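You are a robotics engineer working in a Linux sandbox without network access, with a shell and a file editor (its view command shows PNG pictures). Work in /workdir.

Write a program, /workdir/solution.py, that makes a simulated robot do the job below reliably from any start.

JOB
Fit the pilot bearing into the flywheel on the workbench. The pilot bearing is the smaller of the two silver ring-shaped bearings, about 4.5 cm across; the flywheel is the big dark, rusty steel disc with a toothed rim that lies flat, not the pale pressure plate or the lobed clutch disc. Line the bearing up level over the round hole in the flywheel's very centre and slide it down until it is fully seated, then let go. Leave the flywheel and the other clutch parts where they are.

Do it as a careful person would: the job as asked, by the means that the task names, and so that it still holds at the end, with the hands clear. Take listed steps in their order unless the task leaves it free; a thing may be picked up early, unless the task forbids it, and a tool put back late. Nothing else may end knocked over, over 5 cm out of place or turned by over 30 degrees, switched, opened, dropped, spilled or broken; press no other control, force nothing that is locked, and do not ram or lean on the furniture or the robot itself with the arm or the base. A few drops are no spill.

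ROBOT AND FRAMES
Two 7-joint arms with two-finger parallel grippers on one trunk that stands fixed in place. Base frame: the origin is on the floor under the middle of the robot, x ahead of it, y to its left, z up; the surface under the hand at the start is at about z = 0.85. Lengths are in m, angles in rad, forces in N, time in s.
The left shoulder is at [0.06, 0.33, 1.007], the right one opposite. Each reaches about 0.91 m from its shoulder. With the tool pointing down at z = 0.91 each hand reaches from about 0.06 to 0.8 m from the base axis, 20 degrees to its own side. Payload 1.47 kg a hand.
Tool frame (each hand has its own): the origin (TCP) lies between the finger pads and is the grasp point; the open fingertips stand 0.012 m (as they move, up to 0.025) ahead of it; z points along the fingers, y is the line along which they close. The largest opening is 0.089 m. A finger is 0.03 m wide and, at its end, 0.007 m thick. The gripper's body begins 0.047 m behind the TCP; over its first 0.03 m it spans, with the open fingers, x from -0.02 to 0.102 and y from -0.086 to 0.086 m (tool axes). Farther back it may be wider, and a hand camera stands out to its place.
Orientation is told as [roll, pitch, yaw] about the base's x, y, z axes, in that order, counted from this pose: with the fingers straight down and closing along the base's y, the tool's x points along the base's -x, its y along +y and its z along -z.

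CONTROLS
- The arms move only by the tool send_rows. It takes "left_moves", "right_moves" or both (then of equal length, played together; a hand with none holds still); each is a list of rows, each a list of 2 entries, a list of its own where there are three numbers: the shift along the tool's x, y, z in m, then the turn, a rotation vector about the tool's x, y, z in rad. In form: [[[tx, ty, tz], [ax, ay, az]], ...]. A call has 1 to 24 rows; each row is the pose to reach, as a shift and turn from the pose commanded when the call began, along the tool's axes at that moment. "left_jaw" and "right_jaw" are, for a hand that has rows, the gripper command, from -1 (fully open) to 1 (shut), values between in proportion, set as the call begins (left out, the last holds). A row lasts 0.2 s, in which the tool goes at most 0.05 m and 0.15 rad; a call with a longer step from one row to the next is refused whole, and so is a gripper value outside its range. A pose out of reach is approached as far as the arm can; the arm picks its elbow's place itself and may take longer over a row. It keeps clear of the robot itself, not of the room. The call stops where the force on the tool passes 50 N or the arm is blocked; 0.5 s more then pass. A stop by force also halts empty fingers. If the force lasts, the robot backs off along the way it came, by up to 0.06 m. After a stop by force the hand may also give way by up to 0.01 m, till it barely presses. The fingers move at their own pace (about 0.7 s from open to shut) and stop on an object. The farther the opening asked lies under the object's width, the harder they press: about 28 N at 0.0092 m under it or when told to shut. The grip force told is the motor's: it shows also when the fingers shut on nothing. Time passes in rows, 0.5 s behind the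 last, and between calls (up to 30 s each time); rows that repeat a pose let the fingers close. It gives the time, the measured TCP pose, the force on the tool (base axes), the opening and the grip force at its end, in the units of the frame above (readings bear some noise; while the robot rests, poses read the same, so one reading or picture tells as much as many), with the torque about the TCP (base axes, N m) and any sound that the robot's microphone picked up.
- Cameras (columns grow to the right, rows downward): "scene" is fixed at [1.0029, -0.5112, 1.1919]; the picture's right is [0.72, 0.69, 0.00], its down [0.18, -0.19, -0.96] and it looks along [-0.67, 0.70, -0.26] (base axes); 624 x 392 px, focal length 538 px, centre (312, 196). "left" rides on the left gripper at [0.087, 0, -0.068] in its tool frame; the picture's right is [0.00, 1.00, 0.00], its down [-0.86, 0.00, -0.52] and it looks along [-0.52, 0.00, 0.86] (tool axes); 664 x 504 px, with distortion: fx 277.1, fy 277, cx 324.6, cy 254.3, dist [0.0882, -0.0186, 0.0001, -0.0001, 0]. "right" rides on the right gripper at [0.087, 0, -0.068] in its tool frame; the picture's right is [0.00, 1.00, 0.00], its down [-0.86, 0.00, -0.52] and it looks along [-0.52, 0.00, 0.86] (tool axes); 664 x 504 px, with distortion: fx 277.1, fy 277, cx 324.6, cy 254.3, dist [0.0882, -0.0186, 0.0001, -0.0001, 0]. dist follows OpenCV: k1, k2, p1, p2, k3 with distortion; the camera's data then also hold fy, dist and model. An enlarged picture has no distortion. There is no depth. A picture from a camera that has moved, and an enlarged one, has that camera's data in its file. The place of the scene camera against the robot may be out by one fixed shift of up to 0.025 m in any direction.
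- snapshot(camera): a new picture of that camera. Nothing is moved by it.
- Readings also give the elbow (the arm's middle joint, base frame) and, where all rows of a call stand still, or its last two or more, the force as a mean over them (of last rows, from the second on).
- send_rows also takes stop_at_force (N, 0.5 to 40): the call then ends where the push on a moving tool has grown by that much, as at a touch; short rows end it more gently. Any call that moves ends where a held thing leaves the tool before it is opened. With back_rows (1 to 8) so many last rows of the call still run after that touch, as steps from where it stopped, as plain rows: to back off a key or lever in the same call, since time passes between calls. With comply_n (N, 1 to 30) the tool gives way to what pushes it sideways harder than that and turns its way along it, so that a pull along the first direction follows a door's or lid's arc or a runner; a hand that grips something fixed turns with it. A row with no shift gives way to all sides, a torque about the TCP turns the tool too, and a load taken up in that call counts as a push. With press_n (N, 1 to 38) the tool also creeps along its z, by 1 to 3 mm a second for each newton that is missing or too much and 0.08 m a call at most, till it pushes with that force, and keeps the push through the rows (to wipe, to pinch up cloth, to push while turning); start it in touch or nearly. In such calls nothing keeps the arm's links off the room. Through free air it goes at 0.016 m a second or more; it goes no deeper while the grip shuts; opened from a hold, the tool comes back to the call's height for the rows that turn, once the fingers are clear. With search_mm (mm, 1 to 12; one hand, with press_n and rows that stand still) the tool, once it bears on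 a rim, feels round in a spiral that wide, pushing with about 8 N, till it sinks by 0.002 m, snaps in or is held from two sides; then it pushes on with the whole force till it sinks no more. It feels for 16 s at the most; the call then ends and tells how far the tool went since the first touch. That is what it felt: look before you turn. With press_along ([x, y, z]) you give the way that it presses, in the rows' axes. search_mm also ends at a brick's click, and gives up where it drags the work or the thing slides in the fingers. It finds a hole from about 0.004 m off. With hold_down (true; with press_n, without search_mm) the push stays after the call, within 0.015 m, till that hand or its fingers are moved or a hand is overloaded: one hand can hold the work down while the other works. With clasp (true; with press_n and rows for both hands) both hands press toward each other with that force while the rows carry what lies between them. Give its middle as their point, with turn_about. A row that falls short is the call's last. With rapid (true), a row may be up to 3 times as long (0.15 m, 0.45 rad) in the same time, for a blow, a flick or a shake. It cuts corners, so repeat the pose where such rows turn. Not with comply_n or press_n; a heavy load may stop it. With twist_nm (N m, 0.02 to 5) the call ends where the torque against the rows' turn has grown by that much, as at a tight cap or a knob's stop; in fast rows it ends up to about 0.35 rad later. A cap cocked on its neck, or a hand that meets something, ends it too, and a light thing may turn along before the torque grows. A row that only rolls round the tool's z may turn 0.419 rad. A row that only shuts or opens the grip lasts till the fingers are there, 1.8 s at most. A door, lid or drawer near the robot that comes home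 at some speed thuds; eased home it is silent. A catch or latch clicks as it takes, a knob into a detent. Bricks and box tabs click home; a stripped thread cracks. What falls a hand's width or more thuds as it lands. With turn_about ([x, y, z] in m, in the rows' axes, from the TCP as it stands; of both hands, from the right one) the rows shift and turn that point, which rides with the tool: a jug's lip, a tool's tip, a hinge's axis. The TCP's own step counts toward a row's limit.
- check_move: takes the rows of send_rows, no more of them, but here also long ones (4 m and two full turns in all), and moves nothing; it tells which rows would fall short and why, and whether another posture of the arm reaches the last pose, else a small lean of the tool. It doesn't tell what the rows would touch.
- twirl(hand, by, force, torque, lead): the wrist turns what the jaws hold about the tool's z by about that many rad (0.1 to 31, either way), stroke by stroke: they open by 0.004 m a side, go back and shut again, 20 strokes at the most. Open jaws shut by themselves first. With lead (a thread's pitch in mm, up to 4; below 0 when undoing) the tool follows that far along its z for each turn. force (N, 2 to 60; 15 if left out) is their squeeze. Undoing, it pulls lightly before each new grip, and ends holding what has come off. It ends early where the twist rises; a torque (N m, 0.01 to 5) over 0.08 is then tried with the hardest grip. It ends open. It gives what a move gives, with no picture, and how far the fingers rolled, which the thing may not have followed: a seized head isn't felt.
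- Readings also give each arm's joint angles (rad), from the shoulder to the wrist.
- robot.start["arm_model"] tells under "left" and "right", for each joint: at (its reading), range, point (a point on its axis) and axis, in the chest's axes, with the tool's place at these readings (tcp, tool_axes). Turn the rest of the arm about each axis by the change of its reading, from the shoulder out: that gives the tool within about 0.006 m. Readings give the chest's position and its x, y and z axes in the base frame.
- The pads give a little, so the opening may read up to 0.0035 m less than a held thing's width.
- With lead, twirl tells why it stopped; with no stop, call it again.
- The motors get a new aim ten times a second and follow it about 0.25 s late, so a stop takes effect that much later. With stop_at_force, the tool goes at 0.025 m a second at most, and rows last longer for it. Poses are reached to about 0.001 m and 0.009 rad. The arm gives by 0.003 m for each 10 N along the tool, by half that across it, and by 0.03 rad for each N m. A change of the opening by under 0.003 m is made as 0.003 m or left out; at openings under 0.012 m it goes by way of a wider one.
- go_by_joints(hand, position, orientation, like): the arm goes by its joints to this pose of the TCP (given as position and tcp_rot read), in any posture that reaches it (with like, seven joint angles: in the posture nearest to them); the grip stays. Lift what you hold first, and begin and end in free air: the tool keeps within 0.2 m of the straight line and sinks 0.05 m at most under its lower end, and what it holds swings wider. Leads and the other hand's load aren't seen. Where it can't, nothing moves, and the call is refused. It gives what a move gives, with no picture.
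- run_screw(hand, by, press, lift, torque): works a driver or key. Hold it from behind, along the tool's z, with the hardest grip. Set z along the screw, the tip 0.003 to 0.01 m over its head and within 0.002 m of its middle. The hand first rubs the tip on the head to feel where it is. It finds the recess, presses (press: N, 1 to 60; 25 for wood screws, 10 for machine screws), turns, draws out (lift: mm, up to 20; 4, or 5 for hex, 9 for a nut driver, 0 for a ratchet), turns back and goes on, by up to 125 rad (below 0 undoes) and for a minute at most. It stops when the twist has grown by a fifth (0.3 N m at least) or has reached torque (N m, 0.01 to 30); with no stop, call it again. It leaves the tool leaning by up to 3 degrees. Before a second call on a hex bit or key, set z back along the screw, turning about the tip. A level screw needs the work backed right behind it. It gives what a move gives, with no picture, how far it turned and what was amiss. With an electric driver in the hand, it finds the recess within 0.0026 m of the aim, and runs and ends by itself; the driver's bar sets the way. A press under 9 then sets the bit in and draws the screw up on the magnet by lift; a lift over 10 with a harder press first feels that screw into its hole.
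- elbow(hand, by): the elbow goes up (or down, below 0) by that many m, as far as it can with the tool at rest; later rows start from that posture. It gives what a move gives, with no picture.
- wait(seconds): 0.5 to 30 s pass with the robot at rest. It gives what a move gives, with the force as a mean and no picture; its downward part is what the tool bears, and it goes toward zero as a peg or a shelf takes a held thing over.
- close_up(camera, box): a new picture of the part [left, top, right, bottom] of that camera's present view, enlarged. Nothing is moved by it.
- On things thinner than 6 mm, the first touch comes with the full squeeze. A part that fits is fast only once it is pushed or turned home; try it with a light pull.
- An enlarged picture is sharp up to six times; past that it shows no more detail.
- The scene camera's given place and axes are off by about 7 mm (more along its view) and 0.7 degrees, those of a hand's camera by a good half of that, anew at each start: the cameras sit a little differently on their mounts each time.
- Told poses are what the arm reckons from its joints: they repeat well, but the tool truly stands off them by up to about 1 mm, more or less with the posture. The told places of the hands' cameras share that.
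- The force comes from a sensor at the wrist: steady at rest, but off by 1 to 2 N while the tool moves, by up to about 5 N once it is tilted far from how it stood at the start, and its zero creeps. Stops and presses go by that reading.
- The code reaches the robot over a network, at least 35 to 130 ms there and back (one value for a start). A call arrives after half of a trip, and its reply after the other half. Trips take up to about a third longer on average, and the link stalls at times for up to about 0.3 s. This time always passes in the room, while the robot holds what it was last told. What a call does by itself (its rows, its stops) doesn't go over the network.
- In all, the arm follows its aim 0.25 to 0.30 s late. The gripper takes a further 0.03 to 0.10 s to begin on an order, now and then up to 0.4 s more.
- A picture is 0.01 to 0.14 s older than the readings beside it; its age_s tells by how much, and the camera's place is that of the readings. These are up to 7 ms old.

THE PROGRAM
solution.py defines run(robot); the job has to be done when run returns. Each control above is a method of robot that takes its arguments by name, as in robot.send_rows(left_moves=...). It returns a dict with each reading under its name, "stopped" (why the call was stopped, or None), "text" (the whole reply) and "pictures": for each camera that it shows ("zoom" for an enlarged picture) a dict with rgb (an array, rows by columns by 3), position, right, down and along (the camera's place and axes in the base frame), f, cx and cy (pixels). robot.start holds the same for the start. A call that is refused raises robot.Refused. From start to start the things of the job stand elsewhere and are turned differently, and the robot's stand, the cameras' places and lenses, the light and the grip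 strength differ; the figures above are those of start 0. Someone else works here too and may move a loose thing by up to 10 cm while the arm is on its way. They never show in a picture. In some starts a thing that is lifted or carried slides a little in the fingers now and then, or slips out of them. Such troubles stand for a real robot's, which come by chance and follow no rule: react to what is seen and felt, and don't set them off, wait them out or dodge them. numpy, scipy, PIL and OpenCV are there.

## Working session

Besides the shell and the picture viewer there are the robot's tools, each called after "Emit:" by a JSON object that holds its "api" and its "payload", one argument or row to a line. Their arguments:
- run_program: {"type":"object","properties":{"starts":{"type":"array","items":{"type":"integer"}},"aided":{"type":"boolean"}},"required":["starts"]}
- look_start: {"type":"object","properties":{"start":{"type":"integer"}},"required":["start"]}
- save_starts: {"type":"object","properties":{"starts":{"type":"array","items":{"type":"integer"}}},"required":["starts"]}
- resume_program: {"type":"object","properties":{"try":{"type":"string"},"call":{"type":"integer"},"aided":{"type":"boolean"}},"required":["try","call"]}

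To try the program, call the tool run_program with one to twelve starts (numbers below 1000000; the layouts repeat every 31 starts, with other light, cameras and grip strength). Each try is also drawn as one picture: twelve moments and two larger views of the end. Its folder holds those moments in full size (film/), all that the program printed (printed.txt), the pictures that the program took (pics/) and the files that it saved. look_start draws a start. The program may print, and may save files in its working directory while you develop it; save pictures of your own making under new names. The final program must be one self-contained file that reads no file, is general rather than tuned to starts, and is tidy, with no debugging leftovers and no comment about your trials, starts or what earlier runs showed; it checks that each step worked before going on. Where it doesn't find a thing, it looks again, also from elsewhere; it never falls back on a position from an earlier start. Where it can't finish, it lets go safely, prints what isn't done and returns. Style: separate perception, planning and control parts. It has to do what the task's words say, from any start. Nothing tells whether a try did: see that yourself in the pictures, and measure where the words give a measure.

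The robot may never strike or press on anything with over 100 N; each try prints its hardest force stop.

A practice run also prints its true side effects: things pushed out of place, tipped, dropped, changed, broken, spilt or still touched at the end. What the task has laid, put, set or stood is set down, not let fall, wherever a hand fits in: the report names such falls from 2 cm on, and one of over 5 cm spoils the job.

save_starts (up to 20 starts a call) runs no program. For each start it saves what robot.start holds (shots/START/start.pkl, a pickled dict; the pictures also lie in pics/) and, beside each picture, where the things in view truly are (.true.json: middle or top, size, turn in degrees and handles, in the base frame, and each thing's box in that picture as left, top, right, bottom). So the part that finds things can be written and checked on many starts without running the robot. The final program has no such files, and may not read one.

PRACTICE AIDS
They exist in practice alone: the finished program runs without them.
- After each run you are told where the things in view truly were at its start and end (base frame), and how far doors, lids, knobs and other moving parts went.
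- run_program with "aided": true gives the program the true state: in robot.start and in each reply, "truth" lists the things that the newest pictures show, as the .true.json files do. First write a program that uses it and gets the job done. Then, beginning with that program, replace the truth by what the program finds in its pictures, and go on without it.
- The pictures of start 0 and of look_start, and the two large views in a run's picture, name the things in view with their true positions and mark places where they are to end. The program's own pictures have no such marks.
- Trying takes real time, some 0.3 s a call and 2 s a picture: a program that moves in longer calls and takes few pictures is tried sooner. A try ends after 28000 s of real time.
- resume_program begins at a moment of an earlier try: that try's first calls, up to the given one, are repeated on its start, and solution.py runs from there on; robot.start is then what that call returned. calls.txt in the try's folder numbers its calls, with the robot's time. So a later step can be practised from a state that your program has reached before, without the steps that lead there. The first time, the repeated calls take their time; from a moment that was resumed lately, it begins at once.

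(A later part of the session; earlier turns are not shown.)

Emit:
{"api": "run_program", "payload": {
  "starts": [112,113,114,115,116,117,118,119,120,121,122,123],
  "aided": false
}}

```text
start 112: the program ran to its end; ended at 116 s after 88 calls; force stops 0; side effects: none; picture: runs/023_start112/film.png
truly, at the start (base frame, m): pilot bearing middle [0.403, 0.023, 0.855], turned 166.0 degrees; flywheel's centre bore top [0.741, 0.054, 0.857], turned -90.0 degrees; cover bolt middle [0.653, -0.034, 0.884], turned -90.0 degrees; plastic tag middle [0.631, -0.219, 0.851], turned -90.0 degrees; cover bolt middle [0.62, 0.086, 0.884], turned -90.0 degrees; plastic tag middle [0.63, 0.015, 0.851], turned -90.0 degrees; small washer middle [0.624, 0.21, 0.853], turned -90.0 degrees; pressure plate middle [0.736, -0.161, 0.894], turned -90.0 degrees; black card end middle [0.665, 0.218, 0.853], turned to 0.0 degrees (shut 0.0, open 150.0); cover bolt middle [0.709, 0.175, 0.884], turned -90.0 degrees; terminal clamp bolt middle [0.681, -0.338, 0.861], turned to -0.0 degrees (shut 0.0, open 720.0); red box flap middle [0.677, -0.34, 0.851], turned -90.0 degrees; battery terminal clamp middle [0.682, -0.358, 0.859], turned -98.0 degrees; purple battery pack release button middle [0.723, 0.266, 0.895], slid to -0.0 (shut 0.0, open 0.003); round cream release button middle [0.724, -0.336, 0.9], slid to -0.0 (shut 0.0, open 0.004)
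truly, at the end (base frame, m): pilot bearing middle [0.741, 0.054, 0.863], turned -169.0 degrees; flywheel's centre bore top [0.741, 0.054, 0.857], turned -90.0 degrees; cover bolt middle [0.62, 0.086, 0.884], turned -90.0 degrees; cover bolt middle [0.709, 0.175, 0.884], turned -90.0 degrees; small washer middle [0.624, 0.21, 0.853], turned -90.0 degrees; cover bolt middle [0.652, -0.034, 0.884], turned -90.0 degrees; plastic tag middle [0.63, 0.015, 0.851], turned -90.0 degrees; black card end middle [0.665, 0.218, 0.853], turned to 0.0 degrees (shut 0.0, open 150.0); flywheel middle [0.741, 0.054, 0.875], turned -90.0 degrees; flattened wiper sleeve middle [0.73, 0.216, 0.853], turned -90.0 degrees; oily cardboard middle [0.765, 0.075, 0.851], turned -90.0 degrees; purple battery pack middle [0.769, 0.256, 0.878], turned -102.0 degrees; cover bolt middle [0.829, 0.142, 0.884], turned -90.0 degrees; cardboard sheet middle [0.775, -0.037, 0.855], turned -90.0 degrees; cover bolt middle [0.862, 0.022, 0.884], turned -90.0 degrees; pressure plate middle [0.735, -0.161, 0.894], turned -90.0 degrees
truly, parts that move: black card end turns from 0 (shut) to 150 (open) degrees: 0 at the start, 0 to 0 on the way, 0 at the end; terminal clamp bolt turns from 0 (shut) to 720 (open) degrees: -0 at the start, -0 to -0 on the way, -0 at the end; purple battery pack release button slides from 0 (shut) to 3 (open) mm: -0 at the start, -0 to -0 on the way, -0 at the end; round cream release button slides from 0 (shut) to 4 (open) mm: -0 at the start, -0 to -0 on the way, -0 at the end; black card end turns from 0 (shut) to 150 (open) degrees: 0 at the start, 0 to 0 on the way, 0 at the end; black card end turns from 0 (shut) to 150 (open) degrees: 0 at the start, 0 to 0 on the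 way, 0 at the end
The pilot bearing is seated in the flywheel.

start 113: the program ran to its end; ended at 136 s after 99 calls; force stops 0; side effects: none; picture: runs/023_start113/film.png
truly, at the start (base frame, m): pilot bearing middle [0.383, 0.09, 0.855], turned 55.0 degrees; flywheel's centre bore top [0.691, -0.046, 0.857], turned -90.0 degrees; cover bolt middle [0.603, -0.134, 0.884], turned -90.0 degrees; cover bolt middle [0.57, -0.014, 0.884], turned -90.0 degrees; plastic tag middle [0.58, -0.085, 0.851], turned -90.0 degrees; small washer middle [0.574, 0.11, 0.853], turned -90.0 degrees; black card end middle [0.615, 0.118, 0.853], turned to 0.0 degrees (shut 0.0, open 150.0); plastic tag middle [0.581, -0.319, 0.851], turned -90.0 degrees; purple battery pack release button middle [0.673, 0.166, 0.895], slid to -0.0 (shut 0.0, open 0.003); parts scale tare button middle [0.589, 0.37, 0.869], slid to -0.0 (shut 0.0, open 0.002); cover bolt middle [0.659, 0.075, 0.884], turned -90.0 degrees; pressure plate middle [0.686, -0.261, 0.894], turned -90.0 degrees; flywheel middle [0.691, -0.046, 0.875], turned -90.0 degrees
truly, at the end (base frame, m): pilot bearing middle [0.69, -0.046, 0.863], turned 69.0 degrees; flywheel's centre bore top [0.691, -0.046, 0.857], turned -90.0 degrees; cover bolt middle [0.658, 0.075, 0.884], turned -90.0 degrees; purple battery pack release button middle [0.672, 0.166, 0.895], slid to -0.0 (shut 0.0, open 0.003); small washer middle [0.574, 0.11, 0.853], turned -90.0 degrees; cover bolt middle [0.57, -0.014, 0.884], turned -90.0 degrees; black card end middle [0.614, 0.118, 0.853], turned to 0.0 degrees (shut 0.0, open 150.0); flattened wiper sleeve middle [0.68, 0.116, 0.853], turned -90.0 degrees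; purple battery pack middle [0.719, 0.156, 0.878], turned -102.0 degrees; flywheel middle [0.691, -0.046, 0.875], turned -90.0 degrees; cover bolt middle [0.779, 0.042, 0.884], turned -90.0 degrees; plastic tag middle [0.58, -0.085, 0.851], turned -90.0 degrees; oily cardboard middle [0.715, -0.025, 0.851], turned -90.0 degrees; cover bolt middle [0.602, -0.134, 0.884], turned -90.0 degrees; parts scale tare button middle [0.589, 0.37, 0.869], slid to -0.0 (shut 0.0, open 0.002); grey voltage converter middle [0.796, 0.22, 0.881], turned -82.0 degrees
truly, parts that move: black card end turns from 0 (shut) to 150 (open) degrees: 0 at the start, 0 to 0 on the way, 0 at the end; purple battery pack release button slides from 0 (shut) to 3 (open) mm: -0 at the start, -0 to -0 on the way, -0 at the end; parts scale tare button slides from 0 (shut) to 2 (open) mm: -0 at the start, -0 to -0 on the way, -0 at the end; black card end turns from 0 (shut) to 150 (open) degrees: 0 at the start, 0 to 0 on the way, 0 at the end; black card end turns from 0 (shut) to 150 (open) degrees: 0 at the start, 0 to 0 on the way, 0 at the end
The pilot bearing is seated in the flywheel.

start 114: the program ran to its end; ended at 121 s after 91 calls; force stops 0; side effects: none; picture: runs/023_start114/film.png
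truly, at the start (base frame, m): pilot bearing middle [0.389, -0.058, 0.855], turned -119.0 degrees; flywheel's centre bore top [0.741, 0.004, 0.857], turned -90.0 degrees; cover bolt middle [0.653, -0.084, 0.884], turned -90.0 degrees; cover bolt middle [0.62, 0.036, 0.884], turned -90.0 degrees; small washer middle [0.624, 0.16, 0.853], turned -90.0 degrees; plastic tag middle [0.63, -0.035, 0.851], turned -90.0 degrees; plastic tag middle [0.631, -0.269, 0.851], turned -90.0 degrees; black card end middle [0.665, 0.168, 0.853], turned to 0.0 degrees (shut 0.0, open 150.0); cover bolt middle [0.709, 0.125, 0.884], turned -90.0 degrees; pressure plate middle [0.736, -0.211, 0.894], turned -90.0 degrees; purple battery pack release button middle [0.723, 0.216, 0.895], slid to -0.0 (shut 0.0, open 0.003)
truly, at the end (base frame, m): pilot bearing middle [0.741, 0.004, 0.863], turned -142.0 degrees; flywheel's centre bore top [0.741, 0.004, 0.857], turned -90.0 degrees; cover bolt middle [0.652, -0.084, 0.884], turned -90.0 degrees; cover bolt middle [0.62, 0.037, 0.884], turned -90.0 degrees; plastic tag middle [0.63, -0.035, 0.851], turned -90.0 degrees; pressure plate middle [0.735, -0.211, 0.894], turned -90.0 degrees; plastic tag middle [0.631, -0.269, 0.851], turned -90.0 degrees; flywheel middle [0.741, 0.004, 0.875], turned -90.0 degrees; vice jaw middle [0.32, 0.71, 0.92], slid to 0.0 (shut 0.0, open 0.08); cardboard sheet middle [0.775, -0.087, 0.855], turned -90.0 degrees; vice screw bar middle [0.245, 0.71, 0.896], turned to 0.0 degrees (shut 0.0, open 200.0); cover bolt middle [0.709, 0.125, 0.884], turned -90.0 degrees; round cream release button middle [0.724, -0.386, 0.9], slid to -0.0 (shut 0.0, open 0.004); oily cardboard middle [0.765, 0.025, 0.851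], turned -90.0 degrees; small washer middle [0.624, 0.16, 0.853], turned -90.0 degrees; terminal clamp bolt middle [0.68, -0.388, 0.861], turned to -0.0 degrees (shut 0.0, open 720.0)
truly, parts that move: black card end turns from 0 (shut) to 150 (open) degrees: 0 at the start, 0 to 0 on the way, 0 at the end; purple battery pack release button slides from 0 (shut) to 3 (open) mm: -0 at the start, -0 to -0 on the way, -0 at the end; vice jaw slides from 0 (shut) to 80 (open) mm: 0 at the start, 0 to 0 on the way, 0 at the end; vice screw bar turns from 0 (shut) to 200 (open) degrees: 0 at the start, 0 to 0 on the way, 0 at the end; terminal clamp bolt turns from 0 (shut) to 720 (open) degrees: -0 at the start, -0 to -0 on the way, -0 at the end; black card end turns from 0 (shut) to 150 (open) degrees: 0 at the start, 0 to 0 on the way, 0 at the end; black card end turns from 0 (shut) to 150 (open) degrees: 0 at the start, 0 to 0 on the way, 0 at the end; round cream release button slides from 0 (shut) to 4 (open) mm: -0 at the start, -0 to -0 on the way, -0 at the end
The pilot bearing is seated in the flywheel.

start 115: the program ran to its end; ended at 96 s after 78 calls; force stops 0; side effects: none; picture: runs/023_start115/film.png
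truly, at the start (base frame, m): pilot bearing middle [0.405, 0.071, 0.855], turned -128.0 degrees; flywheel's centre bore top [0.741, 0.054, 0.857], turned -90.0 degrees; small washer middle [0.624, 0.21, 0.853], turned -90.0 degrees; cover bolt middle [0.62, 0.086, 0.884], turned -90.0 degrees; black card end middle [0.665, 0.218, 0.853], turned to 0.0 degrees (shut 0.0, open 150.0); cover bolt middle [0.709, 0.175, 0.884], turned -90.0 degrees; purple battery pack release button middle [0.723, 0.266, 0.895], slid to -0.0 (shut 0.0, open 0.003); cover bolt middle [0.653, -0.034, 0.884], turned -90.0 degrees; parts scale tare button middle [0.639, 0.47, 0.869], slid to -0.0 (shut 0.0, open 0.002); plastic tag middle [0.63, 0.015, 0.851], turned -90.0 degrees; flattened wiper sleeve middle [0.73, 0.216, 0.853], turned -90.0 degrees; plastic tag middle [0.631, -0.219, 0.851], turned -90.0 degrees; purple battery pack middle [0.769, 0.256, 0.878], turned -102.0 degrees
truly, at the end (base frame, m): pilot bearing middle [0.741, 0.054, 0.863], turned -118.0 degrees; flywheel's centre bore top [0.741, 0.054, 0.857], turned -90.0 degrees; cover bolt middle [0.62, 0.086, 0.884], turned -90.0 degrees; cover bolt middle [0.709, 0.175, 0.884], turned -90.0 degrees; small washer middle [0.624, 0.21, 0.853], turned -90.0 degrees; cover bolt middle [0.652, -0.034, 0.884], turned -90.0 degrees; plastic tag middle [0.63, 0.015, 0.851], turned -90.0 degrees; black card end middle [0.664, 0.218, 0.853], turned to 0.0 degrees (shut 0.0, open 150.0); purple battery pack release button middle [0.723, 0.266, 0.895], slid to -0.0 (shut 0.0, open 0.003); flywheel middle [0.741, 0.054, 0.875], turned -90.0 degrees; oily cardboard middle [0.765, 0.075, 0.851], turned -90.0 degrees; purple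 battery pack middle [0.769, 0.256, 0.878], turned -102.0 degrees; cover bolt middle [0.829, 0.142, 0.884], turned -90.0 degrees; cardboard sheet middle [0.775, -0.037, 0.855], turned -90.0 degrees; cover bolt middle [0.862, 0.022, 0.884], turned -90.0 degrees; pressure plate middle [0.736, -0.161, 0.894], turned -90.0 degrees
truly, parts that move: black card end turns from 0 (shut) to 150 (open) degrees: 0 at the start, 0 to 0 on the way, 0 at the end; purple battery pack release button slides from 0 (shut) to 3 (open) mm: -0 at the start, -0 to -0 on the way, -0 at the end; parts scale tare button slides from 0 (shut) to 2 (open) mm: -0 at the start, -0 to -0 on the way, -0 at the end; black card end turns from 0 (shut) to 150 (open) degrees: 0 at the start, 0 to 0 on the way, 0 at the end; black card end turns from 0 (shut) to 150 (open) degrees: 0 at the start, 0 to 0 on the way, 0 at the end
The pilot bearing is seated in the flywheel.

start 116: the program ran to its end; ended at 115 s after 86 calls; force stops 0; side effects: none; picture: runs/023_start116/film.png
truly, at the start (base frame, m): pilot bearing middle [0.56, -0.11, 0.855], turned -95.0 degrees; flywheel's centre bore top [0.741, 0.054, 0.857], turned -90.0 degrees; cover bolt middle [0.62, 0.086, 0.884], turned -90.0 degrees; small washer middle [0.624, 0.21, 0.853], turned -90.0 degrees; black card end middle [0.665, 0.218, 0.853], turned to 0.0 degrees (shut 0.0, open 150.0); plastic tag middle [0.631, -0.219, 0.851], turned -90.0 degrees; cover bolt middle [0.653, -0.034, 0.884], turned -90.0 degrees; cover bolt middle [0.709, 0.175, 0.884], turned -90.0 degrees; purple battery pack release button middle [0.723, 0.266, 0.895], slid to -0.0 (shut 0.0, open 0.003); plastic tag middle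 [0.63, 0.015, 0.851], turned -90.0 degrees; flattened wiper sleeve middle [0.731, 0.216, 0.853], turned -90.0 degrees; pressure plate middle [0.736, -0.161, 0.894], turned -90.0 degrees; parts scale tare button middle [0.639, 0.47, 0.869], slid to -0.0 (shut 0.0, open 0.002); purple battery pack middle [0.769, 0.256, 0.878], turned -102.0 degrees; flywheel middle [0.741, 0.054, 0.875], turned -90.0 degrees; terminal clamp bolt middle [0.681, -0.338, 0.861], turned to -0.0 degrees (shut 0.0, open 720.0)
truly, at the end (base frame, m): pilot bearing middle [0.741, 0.054, 0.863], turned -94.0 degrees; flywheel's centre bore top [0.741, 0.054, 0.857], turned -90.0 degrees; cover bolt middle [0.652, -0.034, 0.884], turned -90.0 degrees; plastic tag middle [0.631, -0.219, 0.851], turned -90.0 degrees; pressure plate middle [0.735, -0.161, 0.894], turned -90.0 degrees; plastic tag middle [0.63, 0.015, 0.851], turned -90.0 degrees; cover bolt middle [0.62, 0.087, 0.884], turned -90.0 degrees; cardboard sheet middle [0.775, -0.037, 0.855], turned -90.0 degrees; round cream release button middle [0.724, -0.336, 0.9], slid to -0.0 (shut 0.0, open 0.004); flywheel middle [0.741, 0.054, 0.875], turned -90.0 degrees; terminal clamp bolt middle [0.68, -0.338, 0.861], turned to -0.0 degrees (shut 0.0, open 720.0); red box flap middle [0.677, -0.34, 0.851], turned -90.0 degrees; battery terminal clamp middle [0.682, -0.358, 0.859], turned -98.0 degrees; dusty battery pack middle [0.775, -0.327, 0.884], turned -85.0 degrees; cover bolt middle [0.708, 0.175, 0.884], turned -90.0 degrees; clutch disc middle [0.918, -0.062, 0.951], turned -89.0 degrees
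truly, parts that move: black card end turns from 0 (shut) to 150 (open) degrees: 0 at the start, 0 to 0 on the way, 0 at the end; purple battery pack release button slides from 0 (shut) to 3 (open) mm: -0 at the start, -0 to -0 on the way, -0 at the end; parts scale tare button slides from 0 (shut) to 2 (open) mm: -0 at the start, -0 to -0 on the way, -0 at the end; terminal clamp bolt turns from 0 (shut) to 720 (open) degrees: -0 at the start, -0 to -0 on the way, -0 at the end; round cream release button slides from 0 (shut) to 4 (open) mm: -0 at the start, -0 to -0 on the way, -0 at the end; black card end turns from 0 (shut) to 150 (open) degrees: 0 at the start, 0 to 0 on the way, 0 at the end; black card end turns from 0 (shut) to 150 (open) degrees: 0 at the start, 0 to 0 on the way, 0 at the end
The pilot bearing is seated in the flywheel.

start 117: the program ran to its end; ended at 124 s after 94 calls; force stops 0; side effects: none; picture: runs/023_start117/film.png
truly, at the start (base frame, m): pilot bearing middle [0.459, 0.033, 0.855], turned -16.0 degrees; flywheel's centre bore top [0.741, 0.004, 0.857], turned -90.0 degrees; cover bolt middle [0.653, -0.084, 0.884], turned -90.0 degrees; cover bolt middle [0.62, 0.036, 0.884], turned -90.0 degrees; plastic tag middle [0.63, -0.035, 0.851], turned -90.0 degrees; plastic tag middle [0.631, -0.269, 0.851], turned -90.0 degrees; small washer middle [0.624, 0.16, 0.853], turned -90.0 degrees
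truly, at the end (base frame, m): pilot bearing middle [0.741, 0.004, 0.863], turned -4.0 degrees; flywheel's centre bore top [0.741, 0.004, 0.857], turned -90.0 degrees; cover bolt middle [0.62, 0.036, 0.884], turned -90.0 degrees; small washer middle [0.624, 0.16, 0.853], turned -90.0 degrees; cover bolt middle [0.709, 0.125, 0.884], turned -90.0 degrees; black card end middle [0.664, 0.168, 0.853], turned to 0.0 degrees (shut 0.0, open 150.0); purple battery pack release button middle [0.723, 0.216, 0.895], slid to -0.0 (shut 0.0, open 0.003); plastic tag middle [0.63, -0.035, 0.851], turned -90.0 degrees; flattened wiper sleeve middle [0.73, 0.166, 0.853], turned -90.0 degrees; cover bolt middle [0.652, -0.084, 0.884], turned -90.0 degrees; flywheel middle [0.741, 0.004, 0.875], turned -90.0 degrees; purple battery pack middle [0.769, 0.206, 0.878], turned -102.0 degrees; oily cardboard middle [0.765, 0.025, 0.851], turned -90.0 degrees; cover bolt middle [0.829, 0.092, 0.884], turned -90.0 degrees; parts scale tare button middle [0.639, 0.42, 0.869], slid to -0.0 (shut 0.0, open 0.002); cardboard sheet middle [0.775, -0.087, 0.855], turned -90.0 degrees
truly, parts that move: black card end turns from 0 (shut) to 150 (open) degrees: 0 at the start, 0 to 0 on the way, 0 at the end; black card end turns from 0 (shut) to 150 (open) degrees: 0 at the start, 0 to 0 on the way, 0 at the end; purple battery pack release button slides from 0 (shut) to 3 (open) mm: -0 at the start, -0 to -0 on the way, -0 at the end; black card end turns from 0 (shut) to 150 (open) degrees: 0 at the start, 0 to 0 on the way, 0 at the end; parts scale tare button slides from 0 (shut) to 2 (open) mm: -0 at the start, -0 to -0 on the way, -0 at the end
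The pilot bearing is seated in the flywheel.

start 118: the program ran to its end; ended at 107 s after 83 calls; force stops 0; side effects: none; picture: runs/023_start118/film.png
truly, at the start (base frame, m): pilot bearing middle [0.311, 0.084, 0.855], turned 99.0 degrees; flywheel's centre bore top [0.691, 0.054, 0.857], turned -90.0 degrees; cover bolt middle [0.603, -0.034, 0.884], turned -90.0 degrees; cover bolt middle [0.57, 0.086, 0.884], turned -90.0 degrees; plastic tag middle [0.581, -0.219, 0.851], turned -90.0 degrees; small washer middle [0.574, 0.21, 0.853], turned -90.0 degrees; plastic tag middle [0.58, 0.015, 0.851], turned -90.0 degrees; black card end middle [0.615, 0.218, 0.853], turned to 0.0 degrees (shut 0.0, open 150.0); pressure plate middle [0.686, -0.161, 0.894], turned -90.0 degrees; cover bolt middle [0.659, 0.175, 0.884], turned -90.0 degrees; purple battery pack release button middle [0.673, 0.266, 0.895], slid to -0.0 (shut 0.0, open 0.003); terminal clamp bolt middle [0.631, -0.338, 0.861], turned to -0.0 degrees (shut 0.0, open 720.0); round cream release button middle [0.674, -0.336, 0.9], slid to -0.0 (shut 0.0, open 0.004)
truly, at the end (base frame, m): pilot bearing middle [0.691, 0.054, 0.863], turned 122.0 degrees; flywheel's centre bore top [0.691, 0.054, 0.857], turned -90.0 degrees; cover bolt middle [0.57, 0.086, 0.884], turned -90.0 degrees; cover bolt middle [0.658, 0.175, 0.884], turned -90.0 degrees; cover bolt middle [0.602, -0.034, 0.884], turned -90.0 degrees; plastic tag middle [0.58, 0.015, 0.851], turned -90.0 degrees; black card end middle [0.614, 0.218, 0.853], turned to 0.0 degrees (shut 0.0, open 150.0); flywheel middle [0.691, 0.054, 0.875], turned -90.0 degrees; purple battery pack release button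 middle [0.673, 0.266, 0.895], slid to -0.0 (shut 0.0, open 0.003); oily cardboard middle [0.715, 0.075, 0.851], turned -90.0 degrees; purple battery pack middle [0.719, 0.256, 0.878], turned -102.0 degrees; cover bolt middle [0.779, 0.142, 0.884], turned -90.0 degrees; black card end middle [0.747, 0.215, 0.853], turned to 0.0 degrees (shut 0.0, open 150.0); cardboard sheet middle [0.725, -0.037, 0.855], turned -90.0 degrees; cover bolt middle [0.811, 0.022, 0.884], turned -90.0 degrees; purple padded envelope middle [0.858, 0.125, 0.966], turned -91.0 degrees
truly, parts that move: black card end turns from 0 (shut) to 150 (open) degrees: 0 at the start, 0 to 0 on the way, 0 at the end; purple battery pack release button slides from 0 (shut) to 3 (open) mm: -0 at the start, -0 to -0 on the way, -0 at the end; terminal clamp bolt turns from 0 (shut) to 720 (open) degrees: -0 at the start, -0 to -0 on the way, -0 at the end; round cream release button slides from 0 (shut) to 4 (open) mm: -0 at the start, -0 to -0 on the way, -0 at the end; spare purple pack release button slides from 0 (shut) to 3 (open) mm: -0 at the start, -0 to -0 on the way, -0 at the end; black card end turns from 0 (shut) to 150 (open) degrees: 0 at the start, 0 to 0 on the way, 0 at the end; black card end turns from 0 (shut) to 150 (open) degrees: 0 at the start, 0 to 0 on the way, 0 at the end
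The pilot bearing is seated in the flywheel.

start 119: the program ran to its end; ended at 105 s after 85 calls; force stops 0; side effects: none; picture: runs/023_start119/film.png
truly, at the start (base frame, m): pilot bearing middle [0.33, 0.034, 0.855], turned -68.0 degrees; flywheel's centre bore top [0.741, -0.046, 0.857], turned -90.0 degrees; cover bolt middle [0.653, -0.134, 0.884], turned -90.0 degrees; plastic tag middle [0.631, -0.319, 0.851], turned -90.0 degrees; plastic tag middle [0.63, -0.085, 0.851], turned -90.0 degrees; cover bolt middle [0.62, -0.014, 0.884], turned -90.0 degrees; pressure plate middle [0.736, -0.261, 0.894], turned -90.0 degrees; small washer middle [0.624, 0.11, 0.853], turned -90.0 degrees; terminal clamp bolt middle [0.681, -0.438, 0.861], turned to -0.0 degrees (shut 0.0, open 720.0); red box flap middle [0.677, -0.44, 0.851], turned -90.0 degrees; black card end middle [0.665, 0.118, 0.853], turned to 0.0 degrees (shut 0.0, open 150.0); flywheel middle [0.741, -0.046, 0.875], turned -90.0 degrees; battery terminal clamp middle [0.682, -0.458, 0.859], turned -98.0 degrees; cardboard sheet middle [0.775, -0.137, 0.855], turned -90.0 degrees; purple battery pack release button middle [0.723, 0.166, 0.895], slid to -0.0 (shut 0.0, open 0.003); cover bolt middle [0.709, 0.075, 0.884], turned -90.0 degrees
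truly, at the end (base frame, m): pilot bearing middle [0.74, -0.046, 0.863], turned -48.0 degrees; flywheel's centre bore top [0.741, -0.046, 0.857], turned -90.0 degrees; small washer middle [0.624, 0.11, 0.853], turned -90.0 degrees; cover bolt middle [0.62, -0.014, 0.884], turned -90.0 degrees; cover bolt middle [0.708, 0.075, 0.884], turned -90.0 degrees; purple battery pack release button middle [0.723, 0.166, 0.895], slid to -0.0 (shut 0.0, open 0.003); black card end middle [0.664, 0.118, 0.853], turned to 0.0 degrees (shut 0.0, open 150.0); flattened wiper sleeve middle [0.73, 0.116, 0.853], turned -90.0 degrees; purple battery pack middle [0.769, 0.156, 0.878], turned -102.0 degrees; plastic tag middle [0.63, -0.085, 0.851], turned -90.0 degrees; flywheel middle [0.741, -0.046, 0.875], turned -90.0 degrees; cover bolt middle [0.652, -0.134, 0.884], turned -90.0 degrees; oily cardboard middle [0.765, -0.025, 0.851], turned -90.0 degrees; cover bolt middle [0.829, 0.042, 0.884], turned -90.0 degrees; grey voltage converter middle [0.846, 0.22, 0.881], turned -82.0 degrees; black battery pack middle [0.885, 0.154, 0.893], turned -147.0 degrees
truly, parts that move: terminal clamp bolt turns from 0 (shut) to 720 (open) degrees: -0 at the start, -0 to -0 on the way, -0 at the end; black card end turns from 0 (shut) to 150 (open) degrees: 0 at the start, 0 to 0 on the way, 0 at the end; purple battery pack release button slides from 0 (shut) to 3 (open) mm: -0 at the start, -0 to -0 on the way, -0 at the end; black card end turns from 0 (shut) to 150 (open) degrees: 0 at the start, 0 to 0 on the way, 0 at the end; black card end turns from 0 (shut) to 150 (open) degrees: 0 at the start, 0 to 0 on the way, 0 at the end
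The pilot bearing is seated in the flywheel.

start 120: the program ran to its end; ended at 115 s after 90 calls; force stops 0; side effects: none; picture: runs/023_start120/film.png
truly, at the start (base frame, m): pilot bearing middle [0.365, -0.043, 0.855], turned -70.0 degrees; flywheel's centre bore top [0.741, 0.004, 0.857], turned -90.0 degrees; plastic tag middle [0.631, -0.269, 0.851], turned -90.0 degrees; cover bolt middle [0.653, -0.084, 0.884], turned -90.0 degrees; cover bolt middle [0.62, 0.036, 0.884], turned -90.0 degrees; small washer middle [0.624, 0.16, 0.853], turned -90.0 degrees; plastic tag middle [0.63, -0.035, 0.851], turned -90.0 degrees; pressure plate middle [0.736, -0.211, 0.894], turned -90.0 degrees; black card end middle [0.665, 0.168, 0.853], turned to 0.0 degrees (shut 0.0, open 150.0); terminal clamp bolt middle [0.681, -0.388, 0.861], turned to -0.0 degrees (shut 0.0, open 720.0); red box flap middle [0.677, -0.39, 0.851], turned -90.0 degrees; battery terminal clamp middle [0.682, -0.408, 0.859], turned -98.0 degrees; round cream release button middle [0.724, -0.386, 0.9], slid to -0.0 (shut 0.0, open 0.004); cover bolt middle [0.709, 0.125, 0.884], turned -90.0 degrees; purple battery pack release button middle [0.723, 0.216, 0.895], slid to -0.0 (shut 0.0, open 0.003); flattened wiper sleeve middle [0.731, 0.166, 0.853], turned -90.0 degrees
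truly, at the end (base frame, m): pilot bearing middle [0.74, 0.004, 0.863], turned -88.0 degrees; flywheel's centre bore top [0.741, 0.004, 0.857], turned -90.0 degrees; cover bolt middle [0.652, -0.084, 0.884], turned -90.0 degrees; cover bolt middle [0.62, 0.037, 0.884], turned -90.0 degrees; plastic tag middle [0.63, -0.035, 0.851], turned -90.0 degrees; pressure plate middle [0.735, -0.211, 0.894], turned -90.0 degrees; plastic tag middle [0.631, -0.269, 0.851], turned -90.0 degrees; flywheel middle [0.741, 0.004, 0.875], turned -90.0 degrees; vice jaw middle [0.32, 0.71, 0.92], slid to 0.0 (shut 0.0, open 0.08); cardboard sheet middle [0.775, -0.087, 0.855], turned -90.0 degrees; vice screw bar middle [0.245, 0.71, 0.896], turned to 0.0 degrees (shut 0.0, open 200.0); cover bolt middle [0.708, 0.125, 0.884], turned -90.0 degrees; round cream release button middle [0.724, -0.386, 0.9], slid to -0.0 (shut 0.0, open 0.004); oily cardboard middle [0.765, 0.025, 0.851], turned -90.0 degrees; small washer middle [0.624, 0.16, 0.853], turned -90.0 degrees; terminal clamp bolt middle [0.68, -0.388, 0.861], turned to 0.0 degrees (shut 0.0, open 720.0)
truly, parts that move: black card end turns from 0 (shut) to 150 (open) degrees: 0 at the start, 0 to 0 on the way, 0 at the end; terminal clamp bolt turns from 0 (shut) to 720 (open) degrees: -0 at the start, -0 to -0 on the way, 0 at the end; round cream release button slides from 0 (shut) to 4 (open) mm: -0 at the start, -0 to -0 on the way, -0 at the end; purple battery pack release button slides from 0 (shut) to 3 (open) mm: -0 at the start, -0 to -0 on the way, -0 at the end; vice jaw slides from 0 (shut) to 80 (open) mm: 0 at the start, 0 to 0 on the way, 0 at the end; vice screw bar turns from 0 (shut) to 200 (open)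 degrees: 0 at the start, 0 to 0 on the way, 0 at the end; black card end turns from 0 (shut) to 150 (open) degrees: 0 at the start, 0 to 0 on the way, 0 at the end; black card end turns from 0 (shut) to 150 (open) degrees: 0 at the start, 0 to 0 on the way, 0 at the end
The pilot bearing is seated in the flywheel.

start 121: the program ran to its end; ended at 89 s after 63 calls; force stops 0; side effects: none; picture: runs/023_start121/film.png
truly, at the start (base frame, m): pilot bearing middle [0.34, -0.004, 0.855], turned -1.0 degrees; flywheel's centre bore top [0.741, 0.004, 0.857], turned -90.0 degrees; cover bolt middle [0.62, 0.036, 0.884], turned -90.0 degrees; cover bolt middle [0.653, -0.084, 0.884], turned -90.0 degrees; plastic tag middle [0.63, -0.035, 0.851], turned -90.0 degrees; small washer middle [0.624, 0.16, 0.853], turned -90.0 degrees; plastic tag middle [0.631, -0.269, 0.851], turned -90.0 degrees; black card end middle [0.665, 0.168, 0.853], turned to 0.0 degrees (shut 0.0, open 150.0); cover bolt middle [0.709, 0.125, 0.884], turned -90.0 degrees; pressure plate middle [0.736, -0.211, 0.894], turned -90.0 degrees; purple battery pack release button middle [0.723, 0.216, 0.895], slid to -0.0 (shut 0.0, open 0.003); flattened wiper sleeve middle [0.73, 0.166, 0.853], turned -90.0 degrees
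truly, at the end (base frame, m): pilot bearing middle [0.741, 0.004, 0.863], turned -27.0 degrees; flywheel's centre bore top [0.741, 0.004, 0.857], turned -90.0 degrees; cover bolt middle [0.652, -0.084, 0.884], turned -90.0 degrees; cover bolt middle [0.62, 0.037, 0.884], turned -90.0 degrees; plastic tag middle [0.63, -0.035, 0.851], turned -90.0 degrees; pressure plate middle [0.735, -0.211, 0.894], turned -90.0 degrees; plastic tag middle [0.631, -0.269, 0.851], turned -90.0 degrees; flywheel middle [0.741, 0.004, 0.875], turned -90.0 degrees; cardboard sheet middle [0.775, -0.087, 0.855], turned -90.0 degrees; cover bolt middle [0.709, 0.125, 0.884], turned -90.0 degrees; round cream release button middle [0.724, -0.386, 0.9], slid to -0.0 (shut 0.0, open 0.004); oily cardboard middle [0.765, 0.025, 0.851], turned -90.0 degrees; small washer middle [0.624, 0.16, 0.853], turned -90.0 degrees; terminal clamp bolt middle [0.68, -0.387, 0.861], turned to -0.0 degrees (shut 0.0, open 720.0); red box flap middle [0.677, -0.389, 0.851], turned -90.0 degrees; cover bolt middle [0.862, -0.028, 0.884], turned -90.0 degrees
truly, parts that move: black card end turns from 0 (shut) to 150 (open) degrees: 0 at the start, 0 to 0 on the way, 0 at the end; purple battery pack release button slides from 0 (shut) to 3 (open) mm: -0 at the start, -0 to -0 on the way, -0 at the end; round cream release button slides from 0 (shut) to 4 (open) mm: -0 at the start, -0 to -0 on the way, -0 at the end; terminal clamp bolt turns from 0 (shut) to 720 (open) degrees: -0 at the start, -0 to -0 on the way, -0 at the end; black card end turns from 0 (shut) to 150 (open) degrees: 0 at the start, 0 to 0 on the way, 0 at the end; black card end turns from 0 (shut) to 150 (open) degrees: 0 at the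 start, 0 to 0 on the way, 0 at the end; black card end turns from 0 (shut) to 150 (open) degrees: 0 at the start, 0 to 0 on the way, 0 at the end; black card end turns from 0 (shut) to 150 (open) degrees: 0 at the start, 0 to 0 on the way, 0 at the end
The pilot bearing is seated in the flywheel.

start 122: the program ran to its end; ended at 118 s after 82 calls; force stops 0; side effects: none; picture: runs/023_start122/film.png
truly, at the start (base frame, m): pilot bearing middle [0.344, -0.088, 0.855], turned -20.0 degrees; flywheel's centre bore top [0.741, 0.004, 0.857], turned -90.0 degrees; cover bolt middle [0.62, 0.036, 0.884], turned -90.0 degrees; cover bolt middle [0.653, -0.084, 0.884], turned -90.0 degrees; small washer middle [0.624, 0.16, 0.853], turned -90.0 degrees; plastic tag middle [0.631, -0.269, 0.851], turned -90.0 degrees; plastic tag middle [0.63, -0.035, 0.851], turned -90.0 degrees; black card end middle [0.665, 0.168, 0.853], turned to 0.0 degrees (shut 0.0, open 150.0); cover bolt middle [0.709, 0.125, 0.884], turned -90.0 degrees; pressure plate middle [0.736, -0.211, 0.894], turned -90.0 degrees; purple battery pack release button middle [0.723, 0.216, 0.895], slid to -0.0 (shut 0.0, open 0.003)
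truly, at the end (base frame, m): pilot bearing middle [0.74, 0.004, 0.863], turned -31.0 degrees; flywheel's centre bore top [0.741, 0.004, 0.857], turned -90.0 degrees; cover bolt middle [0.652, -0.084, 0.884], turned -90.0 degrees; cover bolt middle [0.62, 0.037, 0.884], turned -90.0 degrees; plastic tag middle [0.63, -0.035, 0.851], turned -90.0 degrees; pressure plate middle [0.735, -0.211, 0.894], turned -90.0 degrees; plastic tag middle [0.631, -0.269, 0.851], turned -90.0 degrees; flywheel middle [0.741, 0.004, 0.875], turned -90.0 degrees; cardboard sheet middle [0.775, -0.087, 0.855], turned -90.0 degrees; cover bolt middle [0.709, 0.125, 0.884], turned -90.0 degrees; round cream release button middle [0.724, -0.386, 0.9], slid to -0.0 (shut 0.0, open 0.004); oily cardboard middle [0.765, 0.025, 0.851], turned -90.0 degrees; small washer middle [0.624, 0.16, 0.853], turned -90.0 degrees; terminal clamp bolt middle [0.68, -0.388, 0.861], turned to -0.0 degrees (shut 0.0, open 720.0); cover bolt middle [0.862, -0.028, 0.884], turned -90.0 degrees; red box flap middle [0.677, -0.39, 0.851], turned -90.0 degrees
truly, parts that move: black card end turns from 0 (shut) to 150 (open) degrees: 0 at the start, 0 to 0 on the way, 0 at the end; purple battery pack release button slides from 0 (shut) to 3 (open) mm: -0 at the start, -0 to -0 on the way, -0 at the end; round cream release button slides from 0 (shut) to 4 (open) mm: -0 at the start, -0 to -0 on the way, -0 at the end; terminal clamp bolt turns from 0 (shut) to 720 (open) degrees: -0 at the start, -0 to -0 on the way, -0 at the end; black card end turns from 0 (shut) to 150 (open) degrees: 0 at the start, 0 to 0 on the way, 0 at the end; black card end turns from 0 (shut) to 150 (open) degrees: 0 at the start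, 0 to 0 on the way, 0 at the end
The pilot bearing is seated in the flywheel.

start 123: the program ran to its end; ended at 126 s after 105 calls; force stops 0; side effects: none; picture: runs/023_start123/film.png
truly, at the start (base frame, m): pilot bearing middle [0.373, 0.147, 0.855], turned -65.0 degrees; flywheel's centre bore top [0.691, -0.046, 0.857], turned -90.0 degrees; small washer middle [0.574, 0.11, 0.853], turned -90.0 degrees; black card end middle [0.615, 0.118, 0.853], turned to 0.0 degrees (shut 0.0, open 150.0); parts scale tare button middle [0.589, 0.37, 0.869], slid to -0.0 (shut 0.0, open 0.002); purple battery pack release button middle [0.673, 0.166, 0.895], slid to -0.0 (shut 0.0, open 0.003); cover bolt middle [0.57, -0.014, 0.884], turned -90.0 degrees; cover bolt middle [0.659, 0.075, 0.884], turned -90.0 degrees; flattened wiper sleeve middle [0.68, 0.116, 0.853], turned -90.0 degrees; cover bolt middle [0.603, -0.134, 0.884], turned -90.0 degrees; purple battery pack middle [0.719, 0.156, 0.878], turned -102.0 degrees; plastic tag middle [0.58, -0.085, 0.851], turned -90.0 degrees; parts scale middle [0.675, 0.425, 0.859], turned -90.0 degrees; black card end middle [0.747, 0.115, 0.853], turned to 0.0 degrees (shut 0.0, open 150.0); plastic tag middle [0.581, -0.319, 0.851], turned -90.0 degrees; spare cover bolt middle [0.58, 0.54, 0.863], turned -90.0 degrees
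truly, at the end (base frame, m): pilot bearing middle [0.69, -0.046, 0.863], turned -64.0 degrees; flywheel's centre bore top [0.691, -0.046, 0.857], turned -90.0 degrees; cover bolt middle [0.658, 0.075, 0.884], turned -90.0 degrees; purple battery pack release button middle [0.672, 0.166, 0.895], slid to -0.0 (shut 0.0, open 0.003); small washer middle [0.574, 0.11, 0.853], turned -90.0 degrees; cover bolt middle [0.57, -0.014, 0.884], turned -90.0 degrees; black card end middle [0.614, 0.118, 0.853], turned to 0.0 degrees (shut 0.0, open 150.0); flattened wiper sleeve middle [0.68, 0.116, 0.853], turned -90.0 degrees; purple battery pack middle [0.719, 0.156, 0.878], turned -102.0 degrees; black card end middle [0.746, 0.115, 0.853], turned to 0.0 degrees (shut 0.0, open 150.0); flywheel middle [0.691, -0.046, 0.875], turned -90.0 degrees; cover bolt middle [0.779, 0.042, 0.884], turned -90.0 degrees; plastic tag middle [0.58, -0.085, 0.851], turned -90.0 degrees; oily cardboard middle [0.715, -0.025, 0.851], turned -90.0 degrees; cover bolt middle [0.602, -0.134, 0.884], turned -90.0 degrees; parts scale tare button middle [0.589, 0.37, 0.869], slid to -0.0 (shut 0.0, open 0.002)
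truly, parts that move: black card end turns from 0 (shut) to 150 (open) degrees: 0 at the start, 0 to 0 on the way, 0 at the end; parts scale tare button slides from 0 (shut) to 2 (open) mm: -0 at the start, -0 to -0 on the way, -0 at the end; purple battery pack release button slides from 0 (shut) to 3 (open) mm: -0 at the start, -0 to -0 on the way, -0 at the end; black card end turns from 0 (shut) to 150 (open) degrees: 0 at the start, 0 to 0 on the way, 0 at the end; black card end turns from 0 (shut) to 150 (open) degrees: 0 at the start, 0 to 0 on the way, 0 at the end
The pilot bearing is seated in the flywheel.
```

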